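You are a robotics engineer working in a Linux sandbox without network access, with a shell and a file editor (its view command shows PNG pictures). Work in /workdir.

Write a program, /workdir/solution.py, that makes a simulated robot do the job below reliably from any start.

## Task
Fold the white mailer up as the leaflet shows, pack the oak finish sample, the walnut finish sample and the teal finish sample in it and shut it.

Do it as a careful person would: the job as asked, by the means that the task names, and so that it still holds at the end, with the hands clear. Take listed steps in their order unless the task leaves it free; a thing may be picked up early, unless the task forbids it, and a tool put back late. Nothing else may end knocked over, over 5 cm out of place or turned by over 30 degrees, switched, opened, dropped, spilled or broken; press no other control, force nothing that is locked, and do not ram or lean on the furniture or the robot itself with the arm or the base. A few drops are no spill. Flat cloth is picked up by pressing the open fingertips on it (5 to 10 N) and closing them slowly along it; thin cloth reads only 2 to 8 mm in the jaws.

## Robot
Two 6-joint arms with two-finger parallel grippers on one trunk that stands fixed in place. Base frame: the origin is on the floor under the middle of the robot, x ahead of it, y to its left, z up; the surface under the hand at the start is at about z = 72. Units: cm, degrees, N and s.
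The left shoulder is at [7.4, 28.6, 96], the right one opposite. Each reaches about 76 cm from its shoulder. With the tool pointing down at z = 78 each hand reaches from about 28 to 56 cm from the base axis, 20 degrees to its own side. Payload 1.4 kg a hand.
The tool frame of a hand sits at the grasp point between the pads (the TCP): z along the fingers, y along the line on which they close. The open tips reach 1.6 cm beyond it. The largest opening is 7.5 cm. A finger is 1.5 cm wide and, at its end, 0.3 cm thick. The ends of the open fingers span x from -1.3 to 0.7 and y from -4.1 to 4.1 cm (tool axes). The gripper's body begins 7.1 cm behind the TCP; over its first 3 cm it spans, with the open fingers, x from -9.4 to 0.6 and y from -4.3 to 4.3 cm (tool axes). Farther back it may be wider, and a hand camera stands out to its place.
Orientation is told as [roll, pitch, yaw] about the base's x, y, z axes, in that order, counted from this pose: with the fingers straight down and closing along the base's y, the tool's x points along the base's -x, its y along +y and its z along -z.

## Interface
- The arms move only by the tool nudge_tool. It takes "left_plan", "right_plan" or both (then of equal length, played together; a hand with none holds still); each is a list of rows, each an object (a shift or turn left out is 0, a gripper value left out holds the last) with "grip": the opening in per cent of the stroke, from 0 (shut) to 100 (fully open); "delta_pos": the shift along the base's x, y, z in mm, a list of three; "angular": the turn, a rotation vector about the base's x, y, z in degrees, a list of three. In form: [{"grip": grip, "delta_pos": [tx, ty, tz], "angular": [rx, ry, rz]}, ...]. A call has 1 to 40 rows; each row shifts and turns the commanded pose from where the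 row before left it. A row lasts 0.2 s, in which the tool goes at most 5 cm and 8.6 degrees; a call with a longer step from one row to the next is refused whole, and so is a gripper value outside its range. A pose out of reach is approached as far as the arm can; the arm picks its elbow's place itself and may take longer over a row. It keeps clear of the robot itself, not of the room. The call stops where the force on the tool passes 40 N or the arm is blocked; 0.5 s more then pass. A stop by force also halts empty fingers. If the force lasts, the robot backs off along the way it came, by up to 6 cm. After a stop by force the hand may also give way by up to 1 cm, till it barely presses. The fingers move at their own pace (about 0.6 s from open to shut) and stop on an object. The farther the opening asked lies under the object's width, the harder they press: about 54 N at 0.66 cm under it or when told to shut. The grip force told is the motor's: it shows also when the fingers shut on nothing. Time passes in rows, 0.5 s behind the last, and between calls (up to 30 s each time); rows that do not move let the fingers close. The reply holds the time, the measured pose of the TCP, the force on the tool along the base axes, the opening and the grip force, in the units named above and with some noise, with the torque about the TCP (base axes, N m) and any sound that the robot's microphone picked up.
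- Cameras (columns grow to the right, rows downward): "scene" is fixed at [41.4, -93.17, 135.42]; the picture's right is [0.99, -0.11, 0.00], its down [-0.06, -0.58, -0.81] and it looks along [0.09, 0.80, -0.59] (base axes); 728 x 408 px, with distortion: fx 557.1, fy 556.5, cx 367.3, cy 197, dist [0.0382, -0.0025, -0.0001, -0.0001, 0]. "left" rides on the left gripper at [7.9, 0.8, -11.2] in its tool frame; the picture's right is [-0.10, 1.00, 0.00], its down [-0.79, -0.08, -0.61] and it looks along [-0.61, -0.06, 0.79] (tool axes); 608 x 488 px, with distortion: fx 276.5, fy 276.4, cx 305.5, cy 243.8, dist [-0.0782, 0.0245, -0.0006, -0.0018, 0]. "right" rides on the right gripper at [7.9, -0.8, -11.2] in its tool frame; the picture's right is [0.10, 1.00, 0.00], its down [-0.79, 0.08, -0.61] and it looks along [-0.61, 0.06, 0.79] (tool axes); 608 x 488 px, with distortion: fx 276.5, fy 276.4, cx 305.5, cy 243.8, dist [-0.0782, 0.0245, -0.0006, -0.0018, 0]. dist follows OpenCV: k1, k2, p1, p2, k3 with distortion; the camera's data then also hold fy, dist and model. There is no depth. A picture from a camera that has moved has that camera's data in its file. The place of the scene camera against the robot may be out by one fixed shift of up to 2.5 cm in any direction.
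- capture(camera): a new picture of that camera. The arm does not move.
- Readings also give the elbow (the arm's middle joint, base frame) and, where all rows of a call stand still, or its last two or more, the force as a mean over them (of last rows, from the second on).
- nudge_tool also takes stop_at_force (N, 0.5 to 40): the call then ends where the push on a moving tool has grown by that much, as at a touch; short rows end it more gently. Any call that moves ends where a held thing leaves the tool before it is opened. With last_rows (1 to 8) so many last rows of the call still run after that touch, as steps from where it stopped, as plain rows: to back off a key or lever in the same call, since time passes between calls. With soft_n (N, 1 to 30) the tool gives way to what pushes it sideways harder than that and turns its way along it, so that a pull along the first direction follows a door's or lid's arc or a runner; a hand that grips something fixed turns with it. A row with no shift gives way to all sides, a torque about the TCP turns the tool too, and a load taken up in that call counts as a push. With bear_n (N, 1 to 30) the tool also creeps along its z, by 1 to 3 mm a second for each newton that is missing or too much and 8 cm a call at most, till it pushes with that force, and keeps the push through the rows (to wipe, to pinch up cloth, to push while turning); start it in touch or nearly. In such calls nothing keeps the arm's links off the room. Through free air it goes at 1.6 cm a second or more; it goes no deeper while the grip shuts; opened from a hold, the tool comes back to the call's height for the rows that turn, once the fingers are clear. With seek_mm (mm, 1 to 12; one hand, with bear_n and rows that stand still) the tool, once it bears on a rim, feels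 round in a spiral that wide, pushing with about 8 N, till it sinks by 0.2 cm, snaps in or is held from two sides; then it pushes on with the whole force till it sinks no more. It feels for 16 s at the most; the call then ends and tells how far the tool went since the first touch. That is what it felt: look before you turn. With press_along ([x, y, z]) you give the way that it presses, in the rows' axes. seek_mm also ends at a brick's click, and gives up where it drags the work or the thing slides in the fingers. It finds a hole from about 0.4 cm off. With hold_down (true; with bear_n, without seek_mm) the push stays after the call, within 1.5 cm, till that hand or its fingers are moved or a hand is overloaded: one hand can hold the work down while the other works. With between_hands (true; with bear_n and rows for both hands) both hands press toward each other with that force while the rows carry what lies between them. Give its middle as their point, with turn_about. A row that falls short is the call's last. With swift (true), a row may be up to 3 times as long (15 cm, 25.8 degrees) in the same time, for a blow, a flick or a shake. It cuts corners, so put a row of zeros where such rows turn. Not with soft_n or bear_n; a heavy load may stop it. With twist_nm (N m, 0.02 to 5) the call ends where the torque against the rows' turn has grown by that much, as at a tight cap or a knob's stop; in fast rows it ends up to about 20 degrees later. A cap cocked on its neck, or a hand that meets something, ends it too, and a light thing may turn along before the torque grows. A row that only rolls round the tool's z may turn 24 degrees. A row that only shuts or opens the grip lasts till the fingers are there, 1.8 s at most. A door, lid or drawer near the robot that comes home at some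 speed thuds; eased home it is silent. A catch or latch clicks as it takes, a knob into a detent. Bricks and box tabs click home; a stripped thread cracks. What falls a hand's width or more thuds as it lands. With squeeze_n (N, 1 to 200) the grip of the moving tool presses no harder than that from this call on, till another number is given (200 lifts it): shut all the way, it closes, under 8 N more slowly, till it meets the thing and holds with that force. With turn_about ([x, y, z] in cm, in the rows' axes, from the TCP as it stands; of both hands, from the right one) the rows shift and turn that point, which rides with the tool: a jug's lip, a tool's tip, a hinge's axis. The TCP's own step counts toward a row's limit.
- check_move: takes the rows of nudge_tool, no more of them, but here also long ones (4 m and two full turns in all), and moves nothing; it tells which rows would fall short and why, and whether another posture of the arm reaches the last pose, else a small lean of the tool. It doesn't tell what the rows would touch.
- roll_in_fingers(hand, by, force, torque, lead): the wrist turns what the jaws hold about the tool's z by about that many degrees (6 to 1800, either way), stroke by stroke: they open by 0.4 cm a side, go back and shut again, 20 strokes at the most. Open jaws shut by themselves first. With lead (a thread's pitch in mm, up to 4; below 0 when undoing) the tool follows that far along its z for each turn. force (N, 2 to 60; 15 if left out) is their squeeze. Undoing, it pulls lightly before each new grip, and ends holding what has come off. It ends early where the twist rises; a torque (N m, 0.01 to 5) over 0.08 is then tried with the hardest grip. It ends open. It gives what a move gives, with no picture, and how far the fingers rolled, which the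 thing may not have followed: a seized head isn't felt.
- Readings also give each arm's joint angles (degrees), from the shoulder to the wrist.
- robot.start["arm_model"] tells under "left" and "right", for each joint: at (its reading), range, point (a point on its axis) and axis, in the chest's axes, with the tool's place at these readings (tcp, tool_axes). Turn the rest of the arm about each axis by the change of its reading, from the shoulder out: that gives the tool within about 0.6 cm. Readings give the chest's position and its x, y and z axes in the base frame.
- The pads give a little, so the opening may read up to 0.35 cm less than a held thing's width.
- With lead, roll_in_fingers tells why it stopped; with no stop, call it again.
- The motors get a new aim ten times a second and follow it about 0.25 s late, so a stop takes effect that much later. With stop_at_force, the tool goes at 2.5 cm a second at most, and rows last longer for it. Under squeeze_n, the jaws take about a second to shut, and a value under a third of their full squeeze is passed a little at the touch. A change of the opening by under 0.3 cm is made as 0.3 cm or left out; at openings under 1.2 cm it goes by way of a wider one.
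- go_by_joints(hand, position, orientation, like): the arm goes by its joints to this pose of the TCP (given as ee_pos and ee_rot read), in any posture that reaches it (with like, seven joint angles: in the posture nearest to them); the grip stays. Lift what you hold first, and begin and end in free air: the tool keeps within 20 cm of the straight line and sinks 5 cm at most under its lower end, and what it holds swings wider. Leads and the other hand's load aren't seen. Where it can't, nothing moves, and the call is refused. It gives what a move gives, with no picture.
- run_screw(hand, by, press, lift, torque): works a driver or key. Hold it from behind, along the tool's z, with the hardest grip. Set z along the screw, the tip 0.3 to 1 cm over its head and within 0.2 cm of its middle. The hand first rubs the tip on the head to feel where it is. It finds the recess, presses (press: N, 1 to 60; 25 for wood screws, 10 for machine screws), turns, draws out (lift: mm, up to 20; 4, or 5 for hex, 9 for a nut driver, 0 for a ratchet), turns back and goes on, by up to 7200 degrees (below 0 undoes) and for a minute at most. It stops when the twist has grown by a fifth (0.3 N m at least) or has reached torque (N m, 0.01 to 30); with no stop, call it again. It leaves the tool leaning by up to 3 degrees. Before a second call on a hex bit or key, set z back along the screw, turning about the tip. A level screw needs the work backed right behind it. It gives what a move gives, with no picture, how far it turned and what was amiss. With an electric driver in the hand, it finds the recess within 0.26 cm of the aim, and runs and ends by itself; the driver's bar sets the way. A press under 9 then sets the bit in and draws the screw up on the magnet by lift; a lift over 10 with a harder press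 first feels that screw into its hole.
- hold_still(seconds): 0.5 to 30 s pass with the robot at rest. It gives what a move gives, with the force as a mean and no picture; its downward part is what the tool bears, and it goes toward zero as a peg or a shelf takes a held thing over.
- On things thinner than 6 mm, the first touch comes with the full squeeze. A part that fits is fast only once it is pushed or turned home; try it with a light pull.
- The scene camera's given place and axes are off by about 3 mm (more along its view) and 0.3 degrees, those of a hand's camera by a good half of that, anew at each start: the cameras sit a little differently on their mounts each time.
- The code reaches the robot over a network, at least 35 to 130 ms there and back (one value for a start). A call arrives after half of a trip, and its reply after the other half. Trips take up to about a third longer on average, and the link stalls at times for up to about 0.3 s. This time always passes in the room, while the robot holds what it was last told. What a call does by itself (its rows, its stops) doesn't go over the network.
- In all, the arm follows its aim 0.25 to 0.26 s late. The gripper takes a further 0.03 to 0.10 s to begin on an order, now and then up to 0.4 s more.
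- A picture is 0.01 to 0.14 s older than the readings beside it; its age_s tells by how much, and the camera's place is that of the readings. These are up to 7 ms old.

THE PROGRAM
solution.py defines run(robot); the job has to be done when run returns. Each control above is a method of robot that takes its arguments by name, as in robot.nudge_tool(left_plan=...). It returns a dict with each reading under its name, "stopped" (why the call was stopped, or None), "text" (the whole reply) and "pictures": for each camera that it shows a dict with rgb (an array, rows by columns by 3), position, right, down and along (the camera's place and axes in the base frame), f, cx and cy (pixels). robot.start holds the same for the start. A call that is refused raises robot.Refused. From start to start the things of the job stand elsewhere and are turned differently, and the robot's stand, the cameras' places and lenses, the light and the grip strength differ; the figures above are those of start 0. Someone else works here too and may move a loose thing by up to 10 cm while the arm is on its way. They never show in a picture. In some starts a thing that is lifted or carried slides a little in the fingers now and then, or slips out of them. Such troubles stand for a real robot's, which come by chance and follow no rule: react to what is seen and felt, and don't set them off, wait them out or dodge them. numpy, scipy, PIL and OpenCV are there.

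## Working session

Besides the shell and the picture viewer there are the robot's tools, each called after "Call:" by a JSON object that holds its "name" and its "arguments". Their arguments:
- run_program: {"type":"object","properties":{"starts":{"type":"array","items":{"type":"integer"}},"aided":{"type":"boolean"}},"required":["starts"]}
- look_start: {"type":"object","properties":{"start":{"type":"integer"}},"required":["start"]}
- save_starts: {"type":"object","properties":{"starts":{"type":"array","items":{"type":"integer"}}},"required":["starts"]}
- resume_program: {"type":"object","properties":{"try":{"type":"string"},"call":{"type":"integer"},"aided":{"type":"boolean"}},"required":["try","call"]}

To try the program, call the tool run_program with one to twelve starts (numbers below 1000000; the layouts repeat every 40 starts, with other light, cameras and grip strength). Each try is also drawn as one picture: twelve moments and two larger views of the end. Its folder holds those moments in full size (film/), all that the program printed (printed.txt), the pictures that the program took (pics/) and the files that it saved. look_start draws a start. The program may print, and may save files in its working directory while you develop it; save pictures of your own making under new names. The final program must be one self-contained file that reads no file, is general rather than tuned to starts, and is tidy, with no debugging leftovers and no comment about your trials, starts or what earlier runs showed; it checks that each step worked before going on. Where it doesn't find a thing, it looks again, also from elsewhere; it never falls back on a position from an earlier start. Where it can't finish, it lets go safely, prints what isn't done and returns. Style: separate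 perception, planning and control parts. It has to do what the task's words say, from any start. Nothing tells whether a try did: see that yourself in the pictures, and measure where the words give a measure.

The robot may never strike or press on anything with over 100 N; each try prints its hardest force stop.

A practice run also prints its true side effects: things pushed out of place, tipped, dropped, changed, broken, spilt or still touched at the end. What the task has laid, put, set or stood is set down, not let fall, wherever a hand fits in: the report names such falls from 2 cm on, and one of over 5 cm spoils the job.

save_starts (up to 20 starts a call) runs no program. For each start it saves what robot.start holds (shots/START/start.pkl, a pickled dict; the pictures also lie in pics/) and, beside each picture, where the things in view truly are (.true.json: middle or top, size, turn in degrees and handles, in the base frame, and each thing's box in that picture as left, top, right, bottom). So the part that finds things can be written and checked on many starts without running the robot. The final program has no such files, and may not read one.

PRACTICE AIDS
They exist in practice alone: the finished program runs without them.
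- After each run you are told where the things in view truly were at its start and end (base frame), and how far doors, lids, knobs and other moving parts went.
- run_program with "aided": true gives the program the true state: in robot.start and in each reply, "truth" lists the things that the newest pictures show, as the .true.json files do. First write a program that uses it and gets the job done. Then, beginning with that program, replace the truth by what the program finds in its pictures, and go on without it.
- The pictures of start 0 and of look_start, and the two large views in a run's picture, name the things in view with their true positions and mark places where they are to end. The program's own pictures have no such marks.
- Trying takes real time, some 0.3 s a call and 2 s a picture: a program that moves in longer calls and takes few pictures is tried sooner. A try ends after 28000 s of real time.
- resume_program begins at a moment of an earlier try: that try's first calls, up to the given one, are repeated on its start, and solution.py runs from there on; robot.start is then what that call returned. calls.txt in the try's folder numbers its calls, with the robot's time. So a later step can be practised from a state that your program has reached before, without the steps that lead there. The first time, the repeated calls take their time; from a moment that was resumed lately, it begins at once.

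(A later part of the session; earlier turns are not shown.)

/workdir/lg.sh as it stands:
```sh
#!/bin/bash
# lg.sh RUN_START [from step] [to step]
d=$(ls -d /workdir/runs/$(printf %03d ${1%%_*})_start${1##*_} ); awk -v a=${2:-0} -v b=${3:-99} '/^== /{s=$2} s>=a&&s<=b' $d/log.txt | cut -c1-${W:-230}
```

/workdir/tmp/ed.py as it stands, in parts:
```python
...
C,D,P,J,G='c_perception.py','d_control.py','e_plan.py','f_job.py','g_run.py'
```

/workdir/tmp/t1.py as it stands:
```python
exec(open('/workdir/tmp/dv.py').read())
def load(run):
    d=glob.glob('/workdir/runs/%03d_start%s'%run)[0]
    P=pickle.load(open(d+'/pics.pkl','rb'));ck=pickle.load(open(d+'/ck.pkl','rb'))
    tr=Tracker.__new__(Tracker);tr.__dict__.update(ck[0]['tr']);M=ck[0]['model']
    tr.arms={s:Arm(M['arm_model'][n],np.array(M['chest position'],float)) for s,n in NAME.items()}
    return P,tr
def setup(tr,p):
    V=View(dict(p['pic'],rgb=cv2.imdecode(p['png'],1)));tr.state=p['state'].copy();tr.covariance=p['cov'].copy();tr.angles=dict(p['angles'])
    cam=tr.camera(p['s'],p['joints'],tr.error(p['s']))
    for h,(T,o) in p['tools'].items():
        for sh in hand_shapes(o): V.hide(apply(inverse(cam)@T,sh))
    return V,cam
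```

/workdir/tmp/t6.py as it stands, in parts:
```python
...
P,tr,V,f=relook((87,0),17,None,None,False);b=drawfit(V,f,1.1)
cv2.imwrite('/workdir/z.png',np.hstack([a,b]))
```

```bash
cd /workdir; W=150 ./lg.sh 88_28 1 1 | sed -n 22,42p; for s in 0 5 7 11 13 17 28 33 3 9 20 36; do echo "--- $s $(grep -E '^== 2 ' -B1 runs/088_start$s/log.txt | head -1 | cut -c1-80)"; W=130 ./lg.sh 88_$s 2 3 | grep -A4 -E 'stand_bac:1091' | head -5 | grep -v '^=='; done
```

```text
48#36 stroke:1036 L[9.9 3.8 2.1]l12 R[-9.7 -4. 2.1]l12
50#37 stroke:1037 L[10. 3.9 0.6]l12 R[-9.9 -3.8 0.3]l12
52#38 stroke:1038 L[9.5 4.4 0.7]l14e[0.9 -2. 0.4] R[-7.6 -7.4 0.4]l11e[-1.2 1. 0.1] B[-0. 0. 3.5]
54#39 stroke:1044 L[8.5 6.4 0.6]l14e[1. -2.4 0.3] R[-5.9 -8.8 0.3]l11e[-1. 0.9 0.] B[0. 0.1 9.1]
55#40 stroke:1044 L[8.3 6.7 0.6]l14e[0.7 -2.1 0.3] R[-5.8 -8.8 0.3]l12
56#41 stroke:1044 L[8.3 6.8 0.6]l13e[0.4 -1.6 0.3] R[-5.7 -8.8 0.3]l13e[0.5 -0.2 0.]
58#42 stroke:1045 L[8.6 6.3 1.7]l12 R[-6.7 -8.1 1.4]l12e[-0.3 0.3 -0.4]
60#43 see_blank:1052 L[10.8 9.1 19.]l11 o7.5 R[-13.1 4.8 19.]l11 o7.5 B[-0.7 1.5 -14.]
LOOK 14 left share 0.98 score 169 [39.5 10.7 66.2] B[-0.1 0. -0.2]
LOOK 15 right share 0.97 score 163 [39.5 10.7 66.3] B[-0.1 0. -0.2]
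62#46 stroke:1036 L[10.1 2.9 2.1]l12 R[-9.9 -3. 2.2]l12
64#47 stroke:1037 L[10.2 2.9 0.6]l12 R[-10.1 -3. 0.3]l12
67#48 stroke:1038 L[10.2 2.9 0.6]l13e[0.2 -1.2 0.3] R[-9.2 -5.3 0.4]l11e[-1.1 1.3 0.1]
68#49 stroke:1044 L[10.1 3.5 0.6]l13e[0.5 -2. 0.3] R[-8.2 -6.8 0.3]l11e[-1.3 1.4 0.] B[0. -0. 2.9]
69#50 stroke:1044 L[10. 4.1 0.6]l13e[0.6 -2.2 0.3] R[-8. -6.9 0.3]l11e[-1.2 1. 0.]
71#51 stroke:1045 L[9.9 4.1 1.8]l13 R[-8.4 -6.2 1.2]l12e[-0.3 0.4 -0.6]
73#52 see_blank:1052 L[10.5 8.9 19.1]l11 o7.5 R[-13. 4.7 19.]l11 o7.5 B[-0.5 1.4 -10.3]
LOOK 16 left share 0.98 score 174 [39.6 10.8 69.5] B[-0.1 0. 0.2]
LOOK 17 right share 0.96 score 161 [39.6 10.8 69.6] B[-0.1 0. 0.1]
76#55 stroke:1036 L[10.2 2.6 2.2]l12 R[-9.9 -2.8 2.2]l12
78#56 stroke:1037 L[10.4 2.7 0.6]l12 R[-10.3 -2.8 0.4]l12
--- 0 LOOK 15 right share 0.97 score 168 [41. 11. 77.2] B[0. 0. 0.1]
89#59 stand_bac:1091 L[0. -0.1 1.4]l23e[-0.4 -0.1 0.6] R[-10.8 -3.1 1.]l42 bw=62 B[0.1 0.1 0.6] tilt10
92#60 stand_bac:1093 L[0.5 -0.3 0.3]l23e[-0.5 -0.3 -0.] fw=14 B[0.5 0. 0.6]
LOOK 17 right share 0.94 score 29 [41. 11.2 78.3] B[0.2 0.1 -0.4] bw 61/62 fw 10/14
94#62 fold_fron:1143 R[-10.3 -2.9 3.1]l39e[-0.3 0.6 0.2] fw=38
--- 5 LOOK 13 right share 0.97 score 162 [40.3 10.9 75.5] B[-0. 0.1 -0.2]
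85#52 stand_bac:1091 L[0.2 -0. 1.3]l23e[-0.2 -0. 0.6] R[-10.8 -3.1 1.1]l42 bw=61 B[0.1 -0. 0.1] tilt9
87#53 stand_bac:1093 L[0.7 -0.1 0.3]l23 fw=11 B[0.6 0. 0.7]
LOOK 15 right share 0.91 score 28 [40.2 11.3 76.9] B[0.3 -0.2 -0.6] bw 62/61 fw 10/11
89#55 fold_fron:1143 R[-10.7 -3. 2.9]l39e[-0.6 0.5 0.1] fw=32
--- 7 LOOK 15 right share 0.95 score 160 [40.9 11.1 76.2] B[-0. -0. -0.2]
109#68 stand_bac:1091 L[-0.1 -0.2 1.6]l23e[-0.5 -0.2 0.8] R[-10.8 -3.4 1.]l42 bw=62 B[0.2 0. -0.3] tilt10
112#69 stand_bac:1093 L[0.4 -0.3 0.4]l23e[-0.6 -0.3 0.1] fw=14 B[0.6 0. 0.3]
LOOK 18 right share 0.93 score 28 [41. 11.2 77.1] B[0.4 0. -0.6] bw 62/62 fw 10/14
114#71 fold_fron:1143 R[-10.5 -3. 2.7]l39e[-0.4 0.5 -0.1] fw=35
--- 11 LOOK 24 right share 0.96 score 157 [40.3 10.9 74.6] B[0.1 -0. 0.5]
153#101 stand_bac:1091 L[-0.1 0.2 1.6]l23e[-0.5 0.2 0.8] R[-10.8 -3.3 1.2]l42 bw=62 B[0.2 -0.1 0.9] tilt11
155#102 stand_bac:1093 L[0.5 0. 0.4]l23e[-0.5 0. 0.1] fw=14
LOOK 27 right share 0.94 score 30 [40.1 11.4 74.6] B[0. -0.2 1.] bw 60/62 fw 13/14
157#104 fold_fron:1143 R[-10.4 -3.2 3.2]l40e[-0.3 0.3 0.3] fw=40
--- 13 LOOK 15 right share 0.97 score 165 [40.8 11.1 75.5] B[0.1 0. 0.3]
96#62 stand_bac:1091 L[0.1 -0.1 1.5]l23e[-0.3 -0.1 0.7] R[-10.7 -3.4 1.]l42 bw=62 B[0.4 -0. 0.6] tilt10
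99#63 stand_bac:1093 L[0.7 -0.1 0.4]l22 fw=12 B[0.8 -0. 0.6]
LOOK 17 right share 0.91 score 31 [40.8 11.5 76.8] B[0.5 -0.1 -0.5] bw 62/62 fw 10/12
101#65 fold_fron:1143 R[-10.5 -3.1 2.9]l39e[-0.4 0.4 0.] fw=35
--- 17 LOOK 20 right share 0.96 score 166 [41.2 11.5 77.3] B[0.2 0. 0.2]
142#92 stand_bac:1091 L[0.1 -0.1 1.4]l23e[-0.3 -0.1 0.7] R[-10.7 -3.3 1.]l42 bw=61 B[0.3 0.1 0.5] tilt10
145#93 stand_bac:1093 L[0.5 -0.3 0.5]l22e[-0.5 -0.3 0.1] fw=13 B[0.6 0.1 0.5]
LOOK 23 right share 0.85 score 25 [41.1 11.6 78.5] B[0.6 -0.2 -0.5] bw 61/61 fw 10/13
147#95 fold_fron:1143 R[-10.2 -3.2 2.9]l40 fw=35
--- 28 LOOK 33 right share 0.97 score 164 [39.9 10.8 73.4] B[-0.1 0.1 -0.1]
259#166 stand_bac:1091 L[0.2 -0.1 1.7]l23e[-0.2 -0.1 1.] R[-10.6 -3.2 1.1]l42 bw=62 B[0.3 0.1 0.6] tilt11
261#167 stand_bac:1093 L[0.8 -0.2 0.6]l22 fw=14 B[0.6 0.1 0.6]
LOOK 39 right share 0.90 score 27 [40. 11. 74.9] B[0.4 0.1 -0.4] bw 62/62 fw 10/14
263#169 fold_fron:1143 R[-10.3 -2.8 3.]l39e[-0.3 0.7 0.1] fw=36
--- 33 LOOK 15 right share 0.96 score 162 [40.2 10.9 73.] B[0.1 0. 0.1]
112#67 stand_bac:1091 L[0.1 0. 1.5]l23e[-0.3 0. 0.7] R[-10.7 -3.4 1.1]l42 bw=62 B[0.5 0.1 0.7] tilt9
115#68 stand_bac:1093 L[0.6 -0. 0.4]l23 fw=11 B[0.8 0.1 0.7]
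LOOK 18 right share 0.91 score 28 [40.1 11.2 74.1] B[0.5 -0.1 -0.5] bw 62/63 fw 10/11
116#70 fold_fron:1143 R[-10.6 -3. 2.9]l39e[-0.5 0.5 0.] fw=33
--- 3 LOOK 16 right share 0.97 score 171 [41.3 11.2 73.1] B[-0. 0. 0.1]
116#71 stand_bac:1091 L[0.1 0. 1.4]l23e[-0.3 0. 0.6] R[-10.8 -3.5 1.1]l42 bw=62 B[0.4 -0.1 0.1] tilt9
119#72 stand_bac:1093 L[0.5 -0.1 0.4]l23 fw=12 B[0.7 0. 0.1]
LOOK 19 right share 0.88 score 27 [41.3 11.6 74.1] B[0.4 -0.2 -0.4] bw 63/62 fw 10/12
121#74 fold_fron:1143 R[-10.8 -3.3 2.8]l39e[-0.8 0.2 -0.] fw=32
--- 9 LOOK 17 right share 0.97 score 165 [40.4 11.1 75.5] B[0.1 0. 0.6]
124#75 stand_bac:1091 L[-0.1 -0.1 1.4]l23e[-0.5 -0.1 0.7] R[-10.8 -3.2 0.9]l42 bw=62 B[0.4 0.1 0.1] tilt9
126#76 stand_bac:1093 L[0.6 -0.1 0.6]l23 fw=10 B[0.9 0. 0.1]
LOOK 19 right share 0.88 score 26 [40. 11.3 75.9] B[0.8 -0.4 -0.4] bw 62/62 fw 10/10
128#78 fold_fron:1143 R[-7.5 -4.5 6.2]l47e[2.6 -1. 3.3] fw=0
--- 20 LOOK 18 right share 0.95 score 162 [39.1 13.9 77.1] B[0. 0.2 0.1]
135#81 stand_bac:1091 L[0.2 -0.1 1.5]l23e[-0.2 -0.1 0.7] R[-10.7 -3.4 1.1]l42 bw=61 B[0.6 -0.2 -2.8] tilt9
137#82 stand_bac:1093 L[0.7 -0.1 0.5]l22 fw=11 B[1.1 -0.2 -2.2]
LOOK 21 right FAILED [39.2 13.9 77.6] B[1.1 -0.2 -2.2] bw 63/61 fw 10/11
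139#84 fold_fron:1143 R[-10.4 -3.1 2.8]l39 fw=30
--- 36 LOOK 20 right share 0.97 score 163 [41.1 11.1 75.3] B[0.1 -0. 0.1]
110#74 stand_bac:1091 L[0.2 -0.1 1.4]l23e[-0.2 -0.1 0.7] R[-10.8 -3.3 0.8]l42 bw=62 B[0.6 0. 1.] tilt8
113#75 stand_bac:1093 L[0.9 -0.2 0.6]l22 fw=10 B[1. 0. 1.]
LOOK 22 right share 0.91 score 28 [41.4 11.6 77.] B[0.3 -0. -0.5] bw 64/62 fw 10/10
115#77 fold_fron:1143 R[-11. -2.9 2.5]l38e[-0.9 0.6 -0.4] fw=28
```

```bash
cd /workdir; cat tmp/t5.py tmp/ed.py; cat > tmp/sp.py <<'E'
import sys,pickle,cv2,numpy as np,glob
# sp.py RUN_START:idx ... -> z.png
ims=[]
for a in sys.argv[1:]:
    r,i=a.split(':');r,s=r.split('_');P=pickle.load(open(f'/workdir/runs/{int(r):03d}_start{s}/pics.pkl','rb'))
    im=cv2.imdecode(P[int(i)]['png'],1)[...,::-1].copy();cv2.putText(im,a,(5,20),0,.6,(0,0,255),2);ims.append(im)
n=min(len(ims),3 if len(ims)!=4 else 2)
while len(ims)%n: ims.append(0*ims[0])
cv2.imwrite('/workdir/z.png',np.vstack([np.hstack(ims[i:i+n]) for i in range(0,len(ims),n)]))
E
rm -f z.png; python tmp/sp.py 88_11:41 88_11:42 88_11:51 88_36:33 88_36:34 88_36:39
```

```text
exec(open('/workdir/tmp/t1.py').read())
def relook(run,i,loose=None,others=None,verbose=True):
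    P,tr=load(run);p=P[i];p['angles'].setdefault('base',0.);V,cam=setup(tr,p)
    E=Eyes(None,tr,None);E.picture=lambda s:(V,p['joints'],cam)
    fit0=tr.fit
    def fit(s,v,j,place,angles,loose):
        f=fit0(s,v,j,place,angles,loose)
        if verbose and f: print('   from',{short(k):round(angles[k]) for k in loose},'->',{short(k):round(f.angles[k]) for k in loose},'%.2f %d'%(f.share(),f.score))
        return f
    tr.fit=fit
    a,kw=p['args'];kw=dict(kw)
    if others is not None: a=();kw['others']=others
    f=E.look(p['s'],loose or p['loose'],*a,**kw)
    print(run,i,'FAILED' if not f else {short(k):'%.0f/%.0f'%(tr.angles[k],p['true_angles'].get(k,np.nan)) for k in loose or p['loose']});return P,tr,V,f
def short(n): return n if ' ' not in n else ''.join(w[0] for w in n.split())
if __name__=='__main__':
    relook((87,0),17)
    for i in (29,30): relook((87,11),i,{'back wall':8,'right back ear':10,'right front ear':10,'front wall':2,'lid':2,'right wing':3})
    for r,i in (((87,28),22),((87,28),23),((87,33),18),((87,33),19)): relook(r,i,{'base':8,'front wall':3},[{'base':12,'front wall':0}])
def sub(f,a,b,n=1):
    f='/workdir/src/'+f if '/' not in f else f
    s=open(f).read(); assert s.count(a)>=1,(f,a[:60]); assert n!=1 or s.count(a)==1,('many',a[:60]); open(f,'w').write(s.replace(a,b))
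def cut(f,a,b,new):
    f='/workdir/src/'+f if '/' not in f else f
    s=open(f).read(); assert s.count(a)==1,(s.count(a),a); i=s.index(a); j=s.index(b,i) if b else len(s); open(f,'w').write(s[:i]+new+s[j:])
C,D,P,J,G='c_perception.py','d_control.py','e_plan.py','f_job.py','g_run.py'
```

View /workdir/z.png

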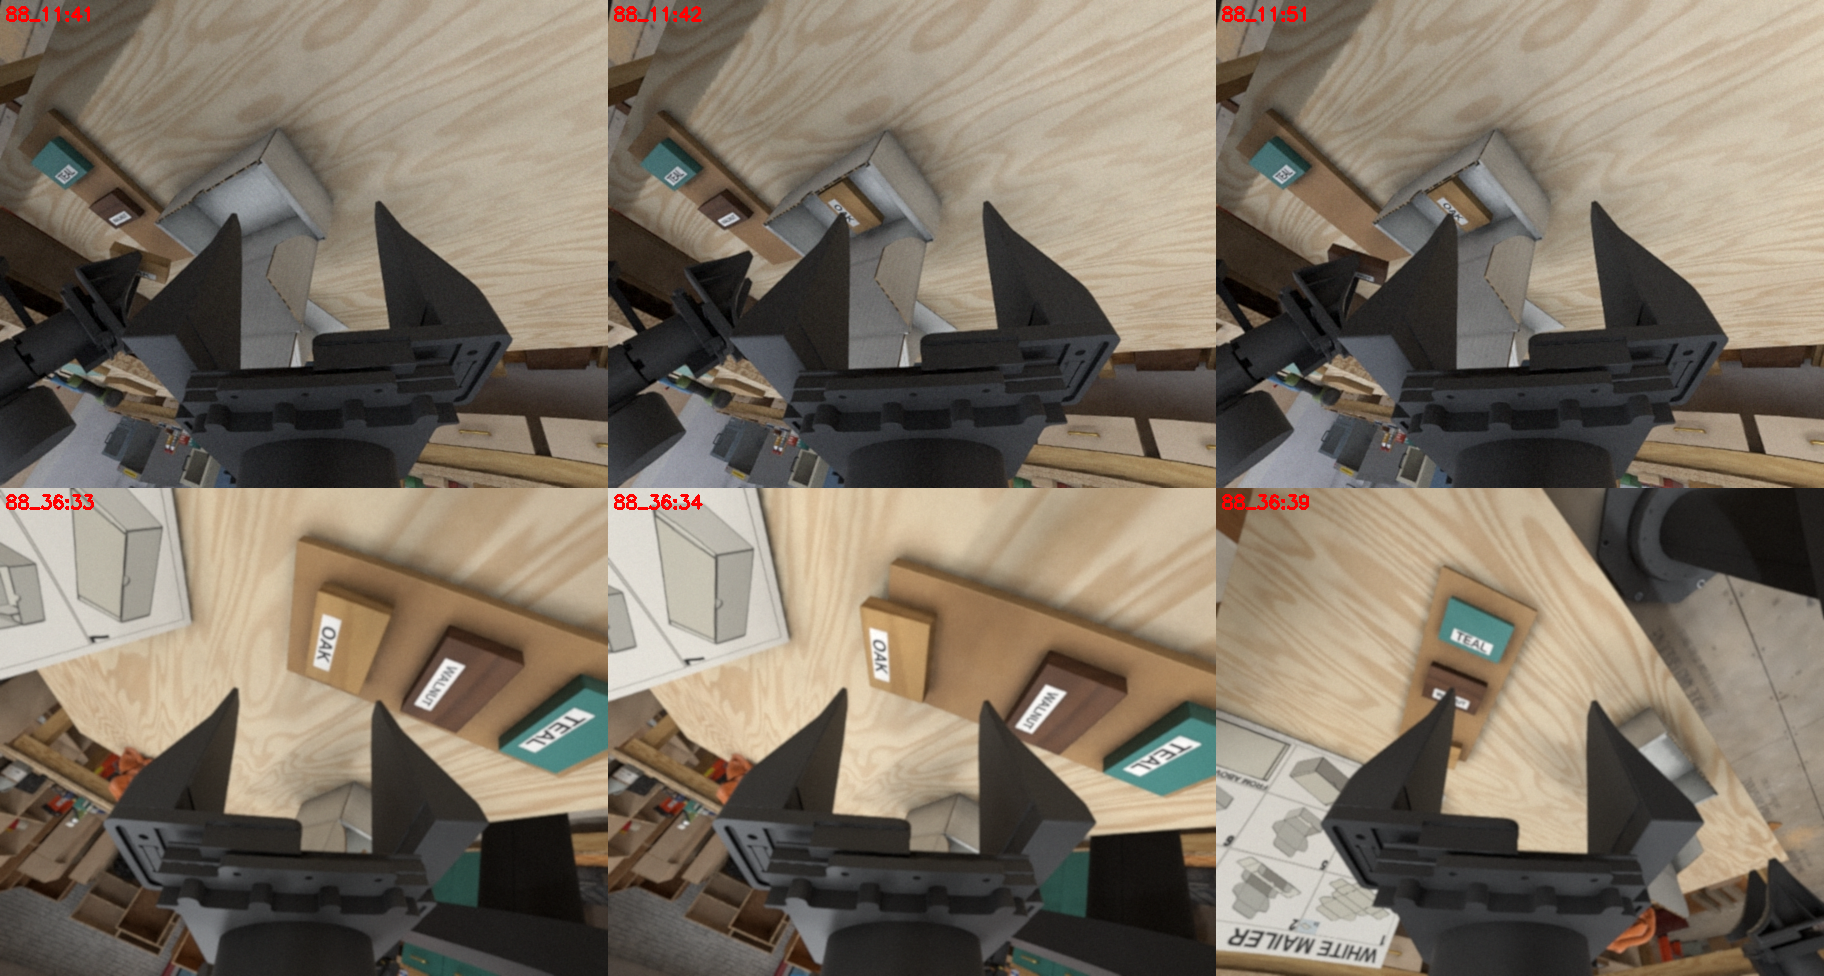

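```bash
cd /workdir; rm -f z.png; python tmp/sp.py 88_28:20 88_28:21; for s in 0 5 7 11 13 17 28 33 3 9 20 36; do echo "$s: $(W=130 ./lg.sh 88_$s 0 1 | grep -E 'LOOK .* left' | sed -E 's/.*score [0-9]+ (\[[^]]*\]).*/\1/' | tail -n +5 | tr '\n' ' ' | cut -c1-170)"; done; cat > tmp/r1.py <<'E'
import json,glob,numpy as np
for s in range(40):
    T={}
    for f in glob.glob(f'/workdir/shots/{s}/**/*.true.json',recursive=True):
        d=json.load(open(f)); d=d if isinstance(d,list) else d.get('things',d)
        for t in d: T[t['name']]=t
    o=[]
    for n in ('oak','walnut','teal'):
        t=T.get(n+' finish sample')
        if not t: continue
        c=np.array(t['centre'][:2]);h=(t['yaw']+90)%180-90;u=np.array([np.cos(np.radians(h)),np.sin(np.radians(h))])
        o.append('(%3.0f,%3.0f) %2.0f/%2.0f'%(*c,*[np.linalg.norm(c-k*14.7*u-(6,-30)) for k in (1,-1)]))
    print(s,'h%.0f'%h,*o,sep=' | ')
E
python tmp/r1.py
```

```text
0: [44.1 0.6 66.5] [41.1 8.8 65.1] [41. 11. 77.1] 
5: [36.2 11.4 29.1] [38.8 10.8 63.2] [40.3 10.9 75.4] 
7: [41.2 7.4 -28.8] [40.9 11.1 17.1] [41.2 11.2 61.2] [40.9 11.1 76.1] 
11: [28.9 16.6 -32.8] [38.9 17.2 -31.6] [39.1 16.4 2.8] [38.7 16.5 29.] [39.5 11.5 62.1] [40. 10.8 70.9] [40.3 10.9 74.5] 
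13: [39.8 10.2 -19.1] [40.8 11.1 20.3] [40.7 11.1 60.5] [40.8 11.1 75.3] 
17: [28.6 16.3 38.5] [37.8 15.8 34.5] [39.3 13.1 57.7] [39.3 10.9 68.7] [41.6 13.3 74.1] [41.1 11.4 77.2] 
28: [36.2 15.3 -2.7] [39.9 11.7 25.7] [39.6 10.7 57.] [39.5 10.7 66.2] [39.6 10.8 69.5] [39.6 10.9 71.2] [39.7 10.9 71.7] [39.8 10.9 72.1] [39.7 10.7 72.1] [39.9 11. 72.6] [3
33: [37.7 26. 1.7] [39.5 12.9 33.5] [39.7 11.1 63.4] [40.1 10.9 72.9] 
3: [46.7 13. 11.] [42.5 11.5 36.1] [42. 11.6 62.1] [41.3 11.2 73.] 
9: [41.7 15.8 -37.1] [41.1 12.8 7.4] [41. 11.4 37.3] [40.4 11.1 68.7] [40.4 11.1 75.4] 
20: [49.3 29.7 11.5] [38.5 21.8 9.9] [39.2 21. 38.4] [38.7 15.8 65.8] [39.1 13.9 76.9] 
36: [41.6 7.8 13.7] [41.2 10.3 38.8] [41.1 11.1 67.8] [41.1 11.1 75.2] 
0 | h66 | ( 54,-33) 45/55 | ( 46,-29) 36/48 | ( 38,-26) 27/42
1 | h-85 | ( 42,-27) 39/39 | ( 51,-26) 47/47 | ( 60,-25) 56/56
2 | h56 | ( 27,-22) 14/35 | ( 34,-27) 22/40 | ( 42,-32) 31/45
3 | h-65 | ( 43,-29) 34/45 | ( 51,-25) 43/52 | ( 59,-21) 52/60
4 | h76 | ( 32,-13) 22/43 | ( 40,-15) 31/48 | ( 49,-18) 39/54
5 | h-78 | ( 30,-22) 30/28 | ( 39,-21) 38/37 | ( 48,-19) 47/45
6 | h-69 | ( 49,-12) 49/48 | ( 40,-15) 41/40 | ( 32,-18) 33/31
7 | h-69 | ( 56,-22) 49/55 | ( 47,-26) 40/48 | ( 39,-29) 31/40
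8 | h72 | ( 35,-24) 25/39 | ( 43,-26) 34/46 | ( 52,-29) 43/53
9 | h-81 | ( 55,-17) 54/51 | ( 46,-18) 46/42 | ( 37,-20) 38/34
10 | h-69 | ( 36,-32) 28/39 | ( 45,-28) 37/46 | ( 53,-25) 46/53
11 | h85 | ( 41,-15) 34/47 | ( 32,-14) 25/41 | ( 23,-13) 16/36
12 | h-83 | ( 38,-18) 41/34 | ( 47,-16) 48/43 | ( 56,-16) 56/52
13 | h-79 | ( 33,-24) 32/31 | ( 42,-22) 40/40 | ( 51,-20) 49/48
14 | h21 | ( 39, 33) 61/82 | ( 42, 25) 54/78 | ( 45, 16) 48/74
15 | h-80 | ( 45,-28) 40/43 | ( 54,-26) 49/52 | ( 63,-24) 58/60
16 | h-74 | ( 35,-25) 32/34 | ( 44,-22) 40/42 | ( 52,-20) 49/51
17 | h-73 | ( 29,-17) 33/27 | ( 38,-14) 40/36 | ( 46,-12) 48/45
18 | h-89 | ( 36,-11) 45/30 | ( 45,-11) 51/39 | ( 54,-11) 58/48
19 | h87 | ( 39,-22) 33/41 | ( 48,-22) 42/48 | ( 57,-22) 51/56
20 | h33 | ( 59,-22) 41/67 | ( 54,-14) 37/65 | ( 49, -7) 34/64
21 | h86 | ( 37,-24) 31/38 | ( 46,-25) 40/45 | ( 55,-26) 49/53
22 | h75 | ( 36,-29) 29/37 | ( 44,-31) 38/44 | ( 53,-33) 47/52
23 | h61 | ( 57,-31) 46/59 | ( 49,-27) 37/53 | ( 41,-23) 29/47
24 | h82 | ( 31,-18) 23/38 | ( 40,-19) 32/44 | ( 48,-20) 41/51
25 | h-70 | ( 39,-34) 30/42 | ( 48,-31) 39/49 | ( 56,-28) 48/56
26 | h21 | ( 52,-19) 33/62 | ( 49,-11) 33/62 | ( 46, -2) 35/63
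27 | h-56 | ( 27,-27) 20/30 | ( 34,-22) 28/37 | ( 42,-17) 37/44
28 | h82 | ( 32,-17) 23/39 | ( 40,-18) 32/45 | ( 49,-19) 41/52
29 | h75 | ( 62,-20) 53/65 | ( 54,-17) 44/58 | ( 45,-15) 35/52
30 | h88 | ( 38,-21) 32/40 | ( 47,-22) 41/48 | ( 56,-22) 50/56
31 | h-76 | ( 33,-20) 34/31 | ( 42,-18) 41/39 | ( 51,-16) 50/48
32 | h-83 | ( 28,-14) 36/24 | ( 37,-13) 43/33 | ( 46,-12) 50/42
33 | h85 | ( 52,-17) 45/55 | ( 43,-16) 36/48 | ( 34,-15) 27/42
34 | h89 | ( 62,-16) 56/63 | ( 53,-16) 47/56 | ( 44,-16) 38/48
35 | h-87 | ( 35,-13) 43/30 | ( 44,-12) 49/39 | ( 53,-12) 57/48
36 | h-69 | ( 62,-23) 55/62 | ( 54,-26) 46/54 | ( 46,-29) 37/47
37 | h-86 | ( 32,-30) 29/31 | ( 41,-29) 38/39 | ( 50,-28) 46/47
38 | h-27 | ( 46,-23) 30/53 | ( 50,-15) 38/58 | ( 54, -7) 46/63
39 | h71 | ( 34,-18) 24/42 | ( 43,-21) 32/48 | ( 51,-24) 41/54
```

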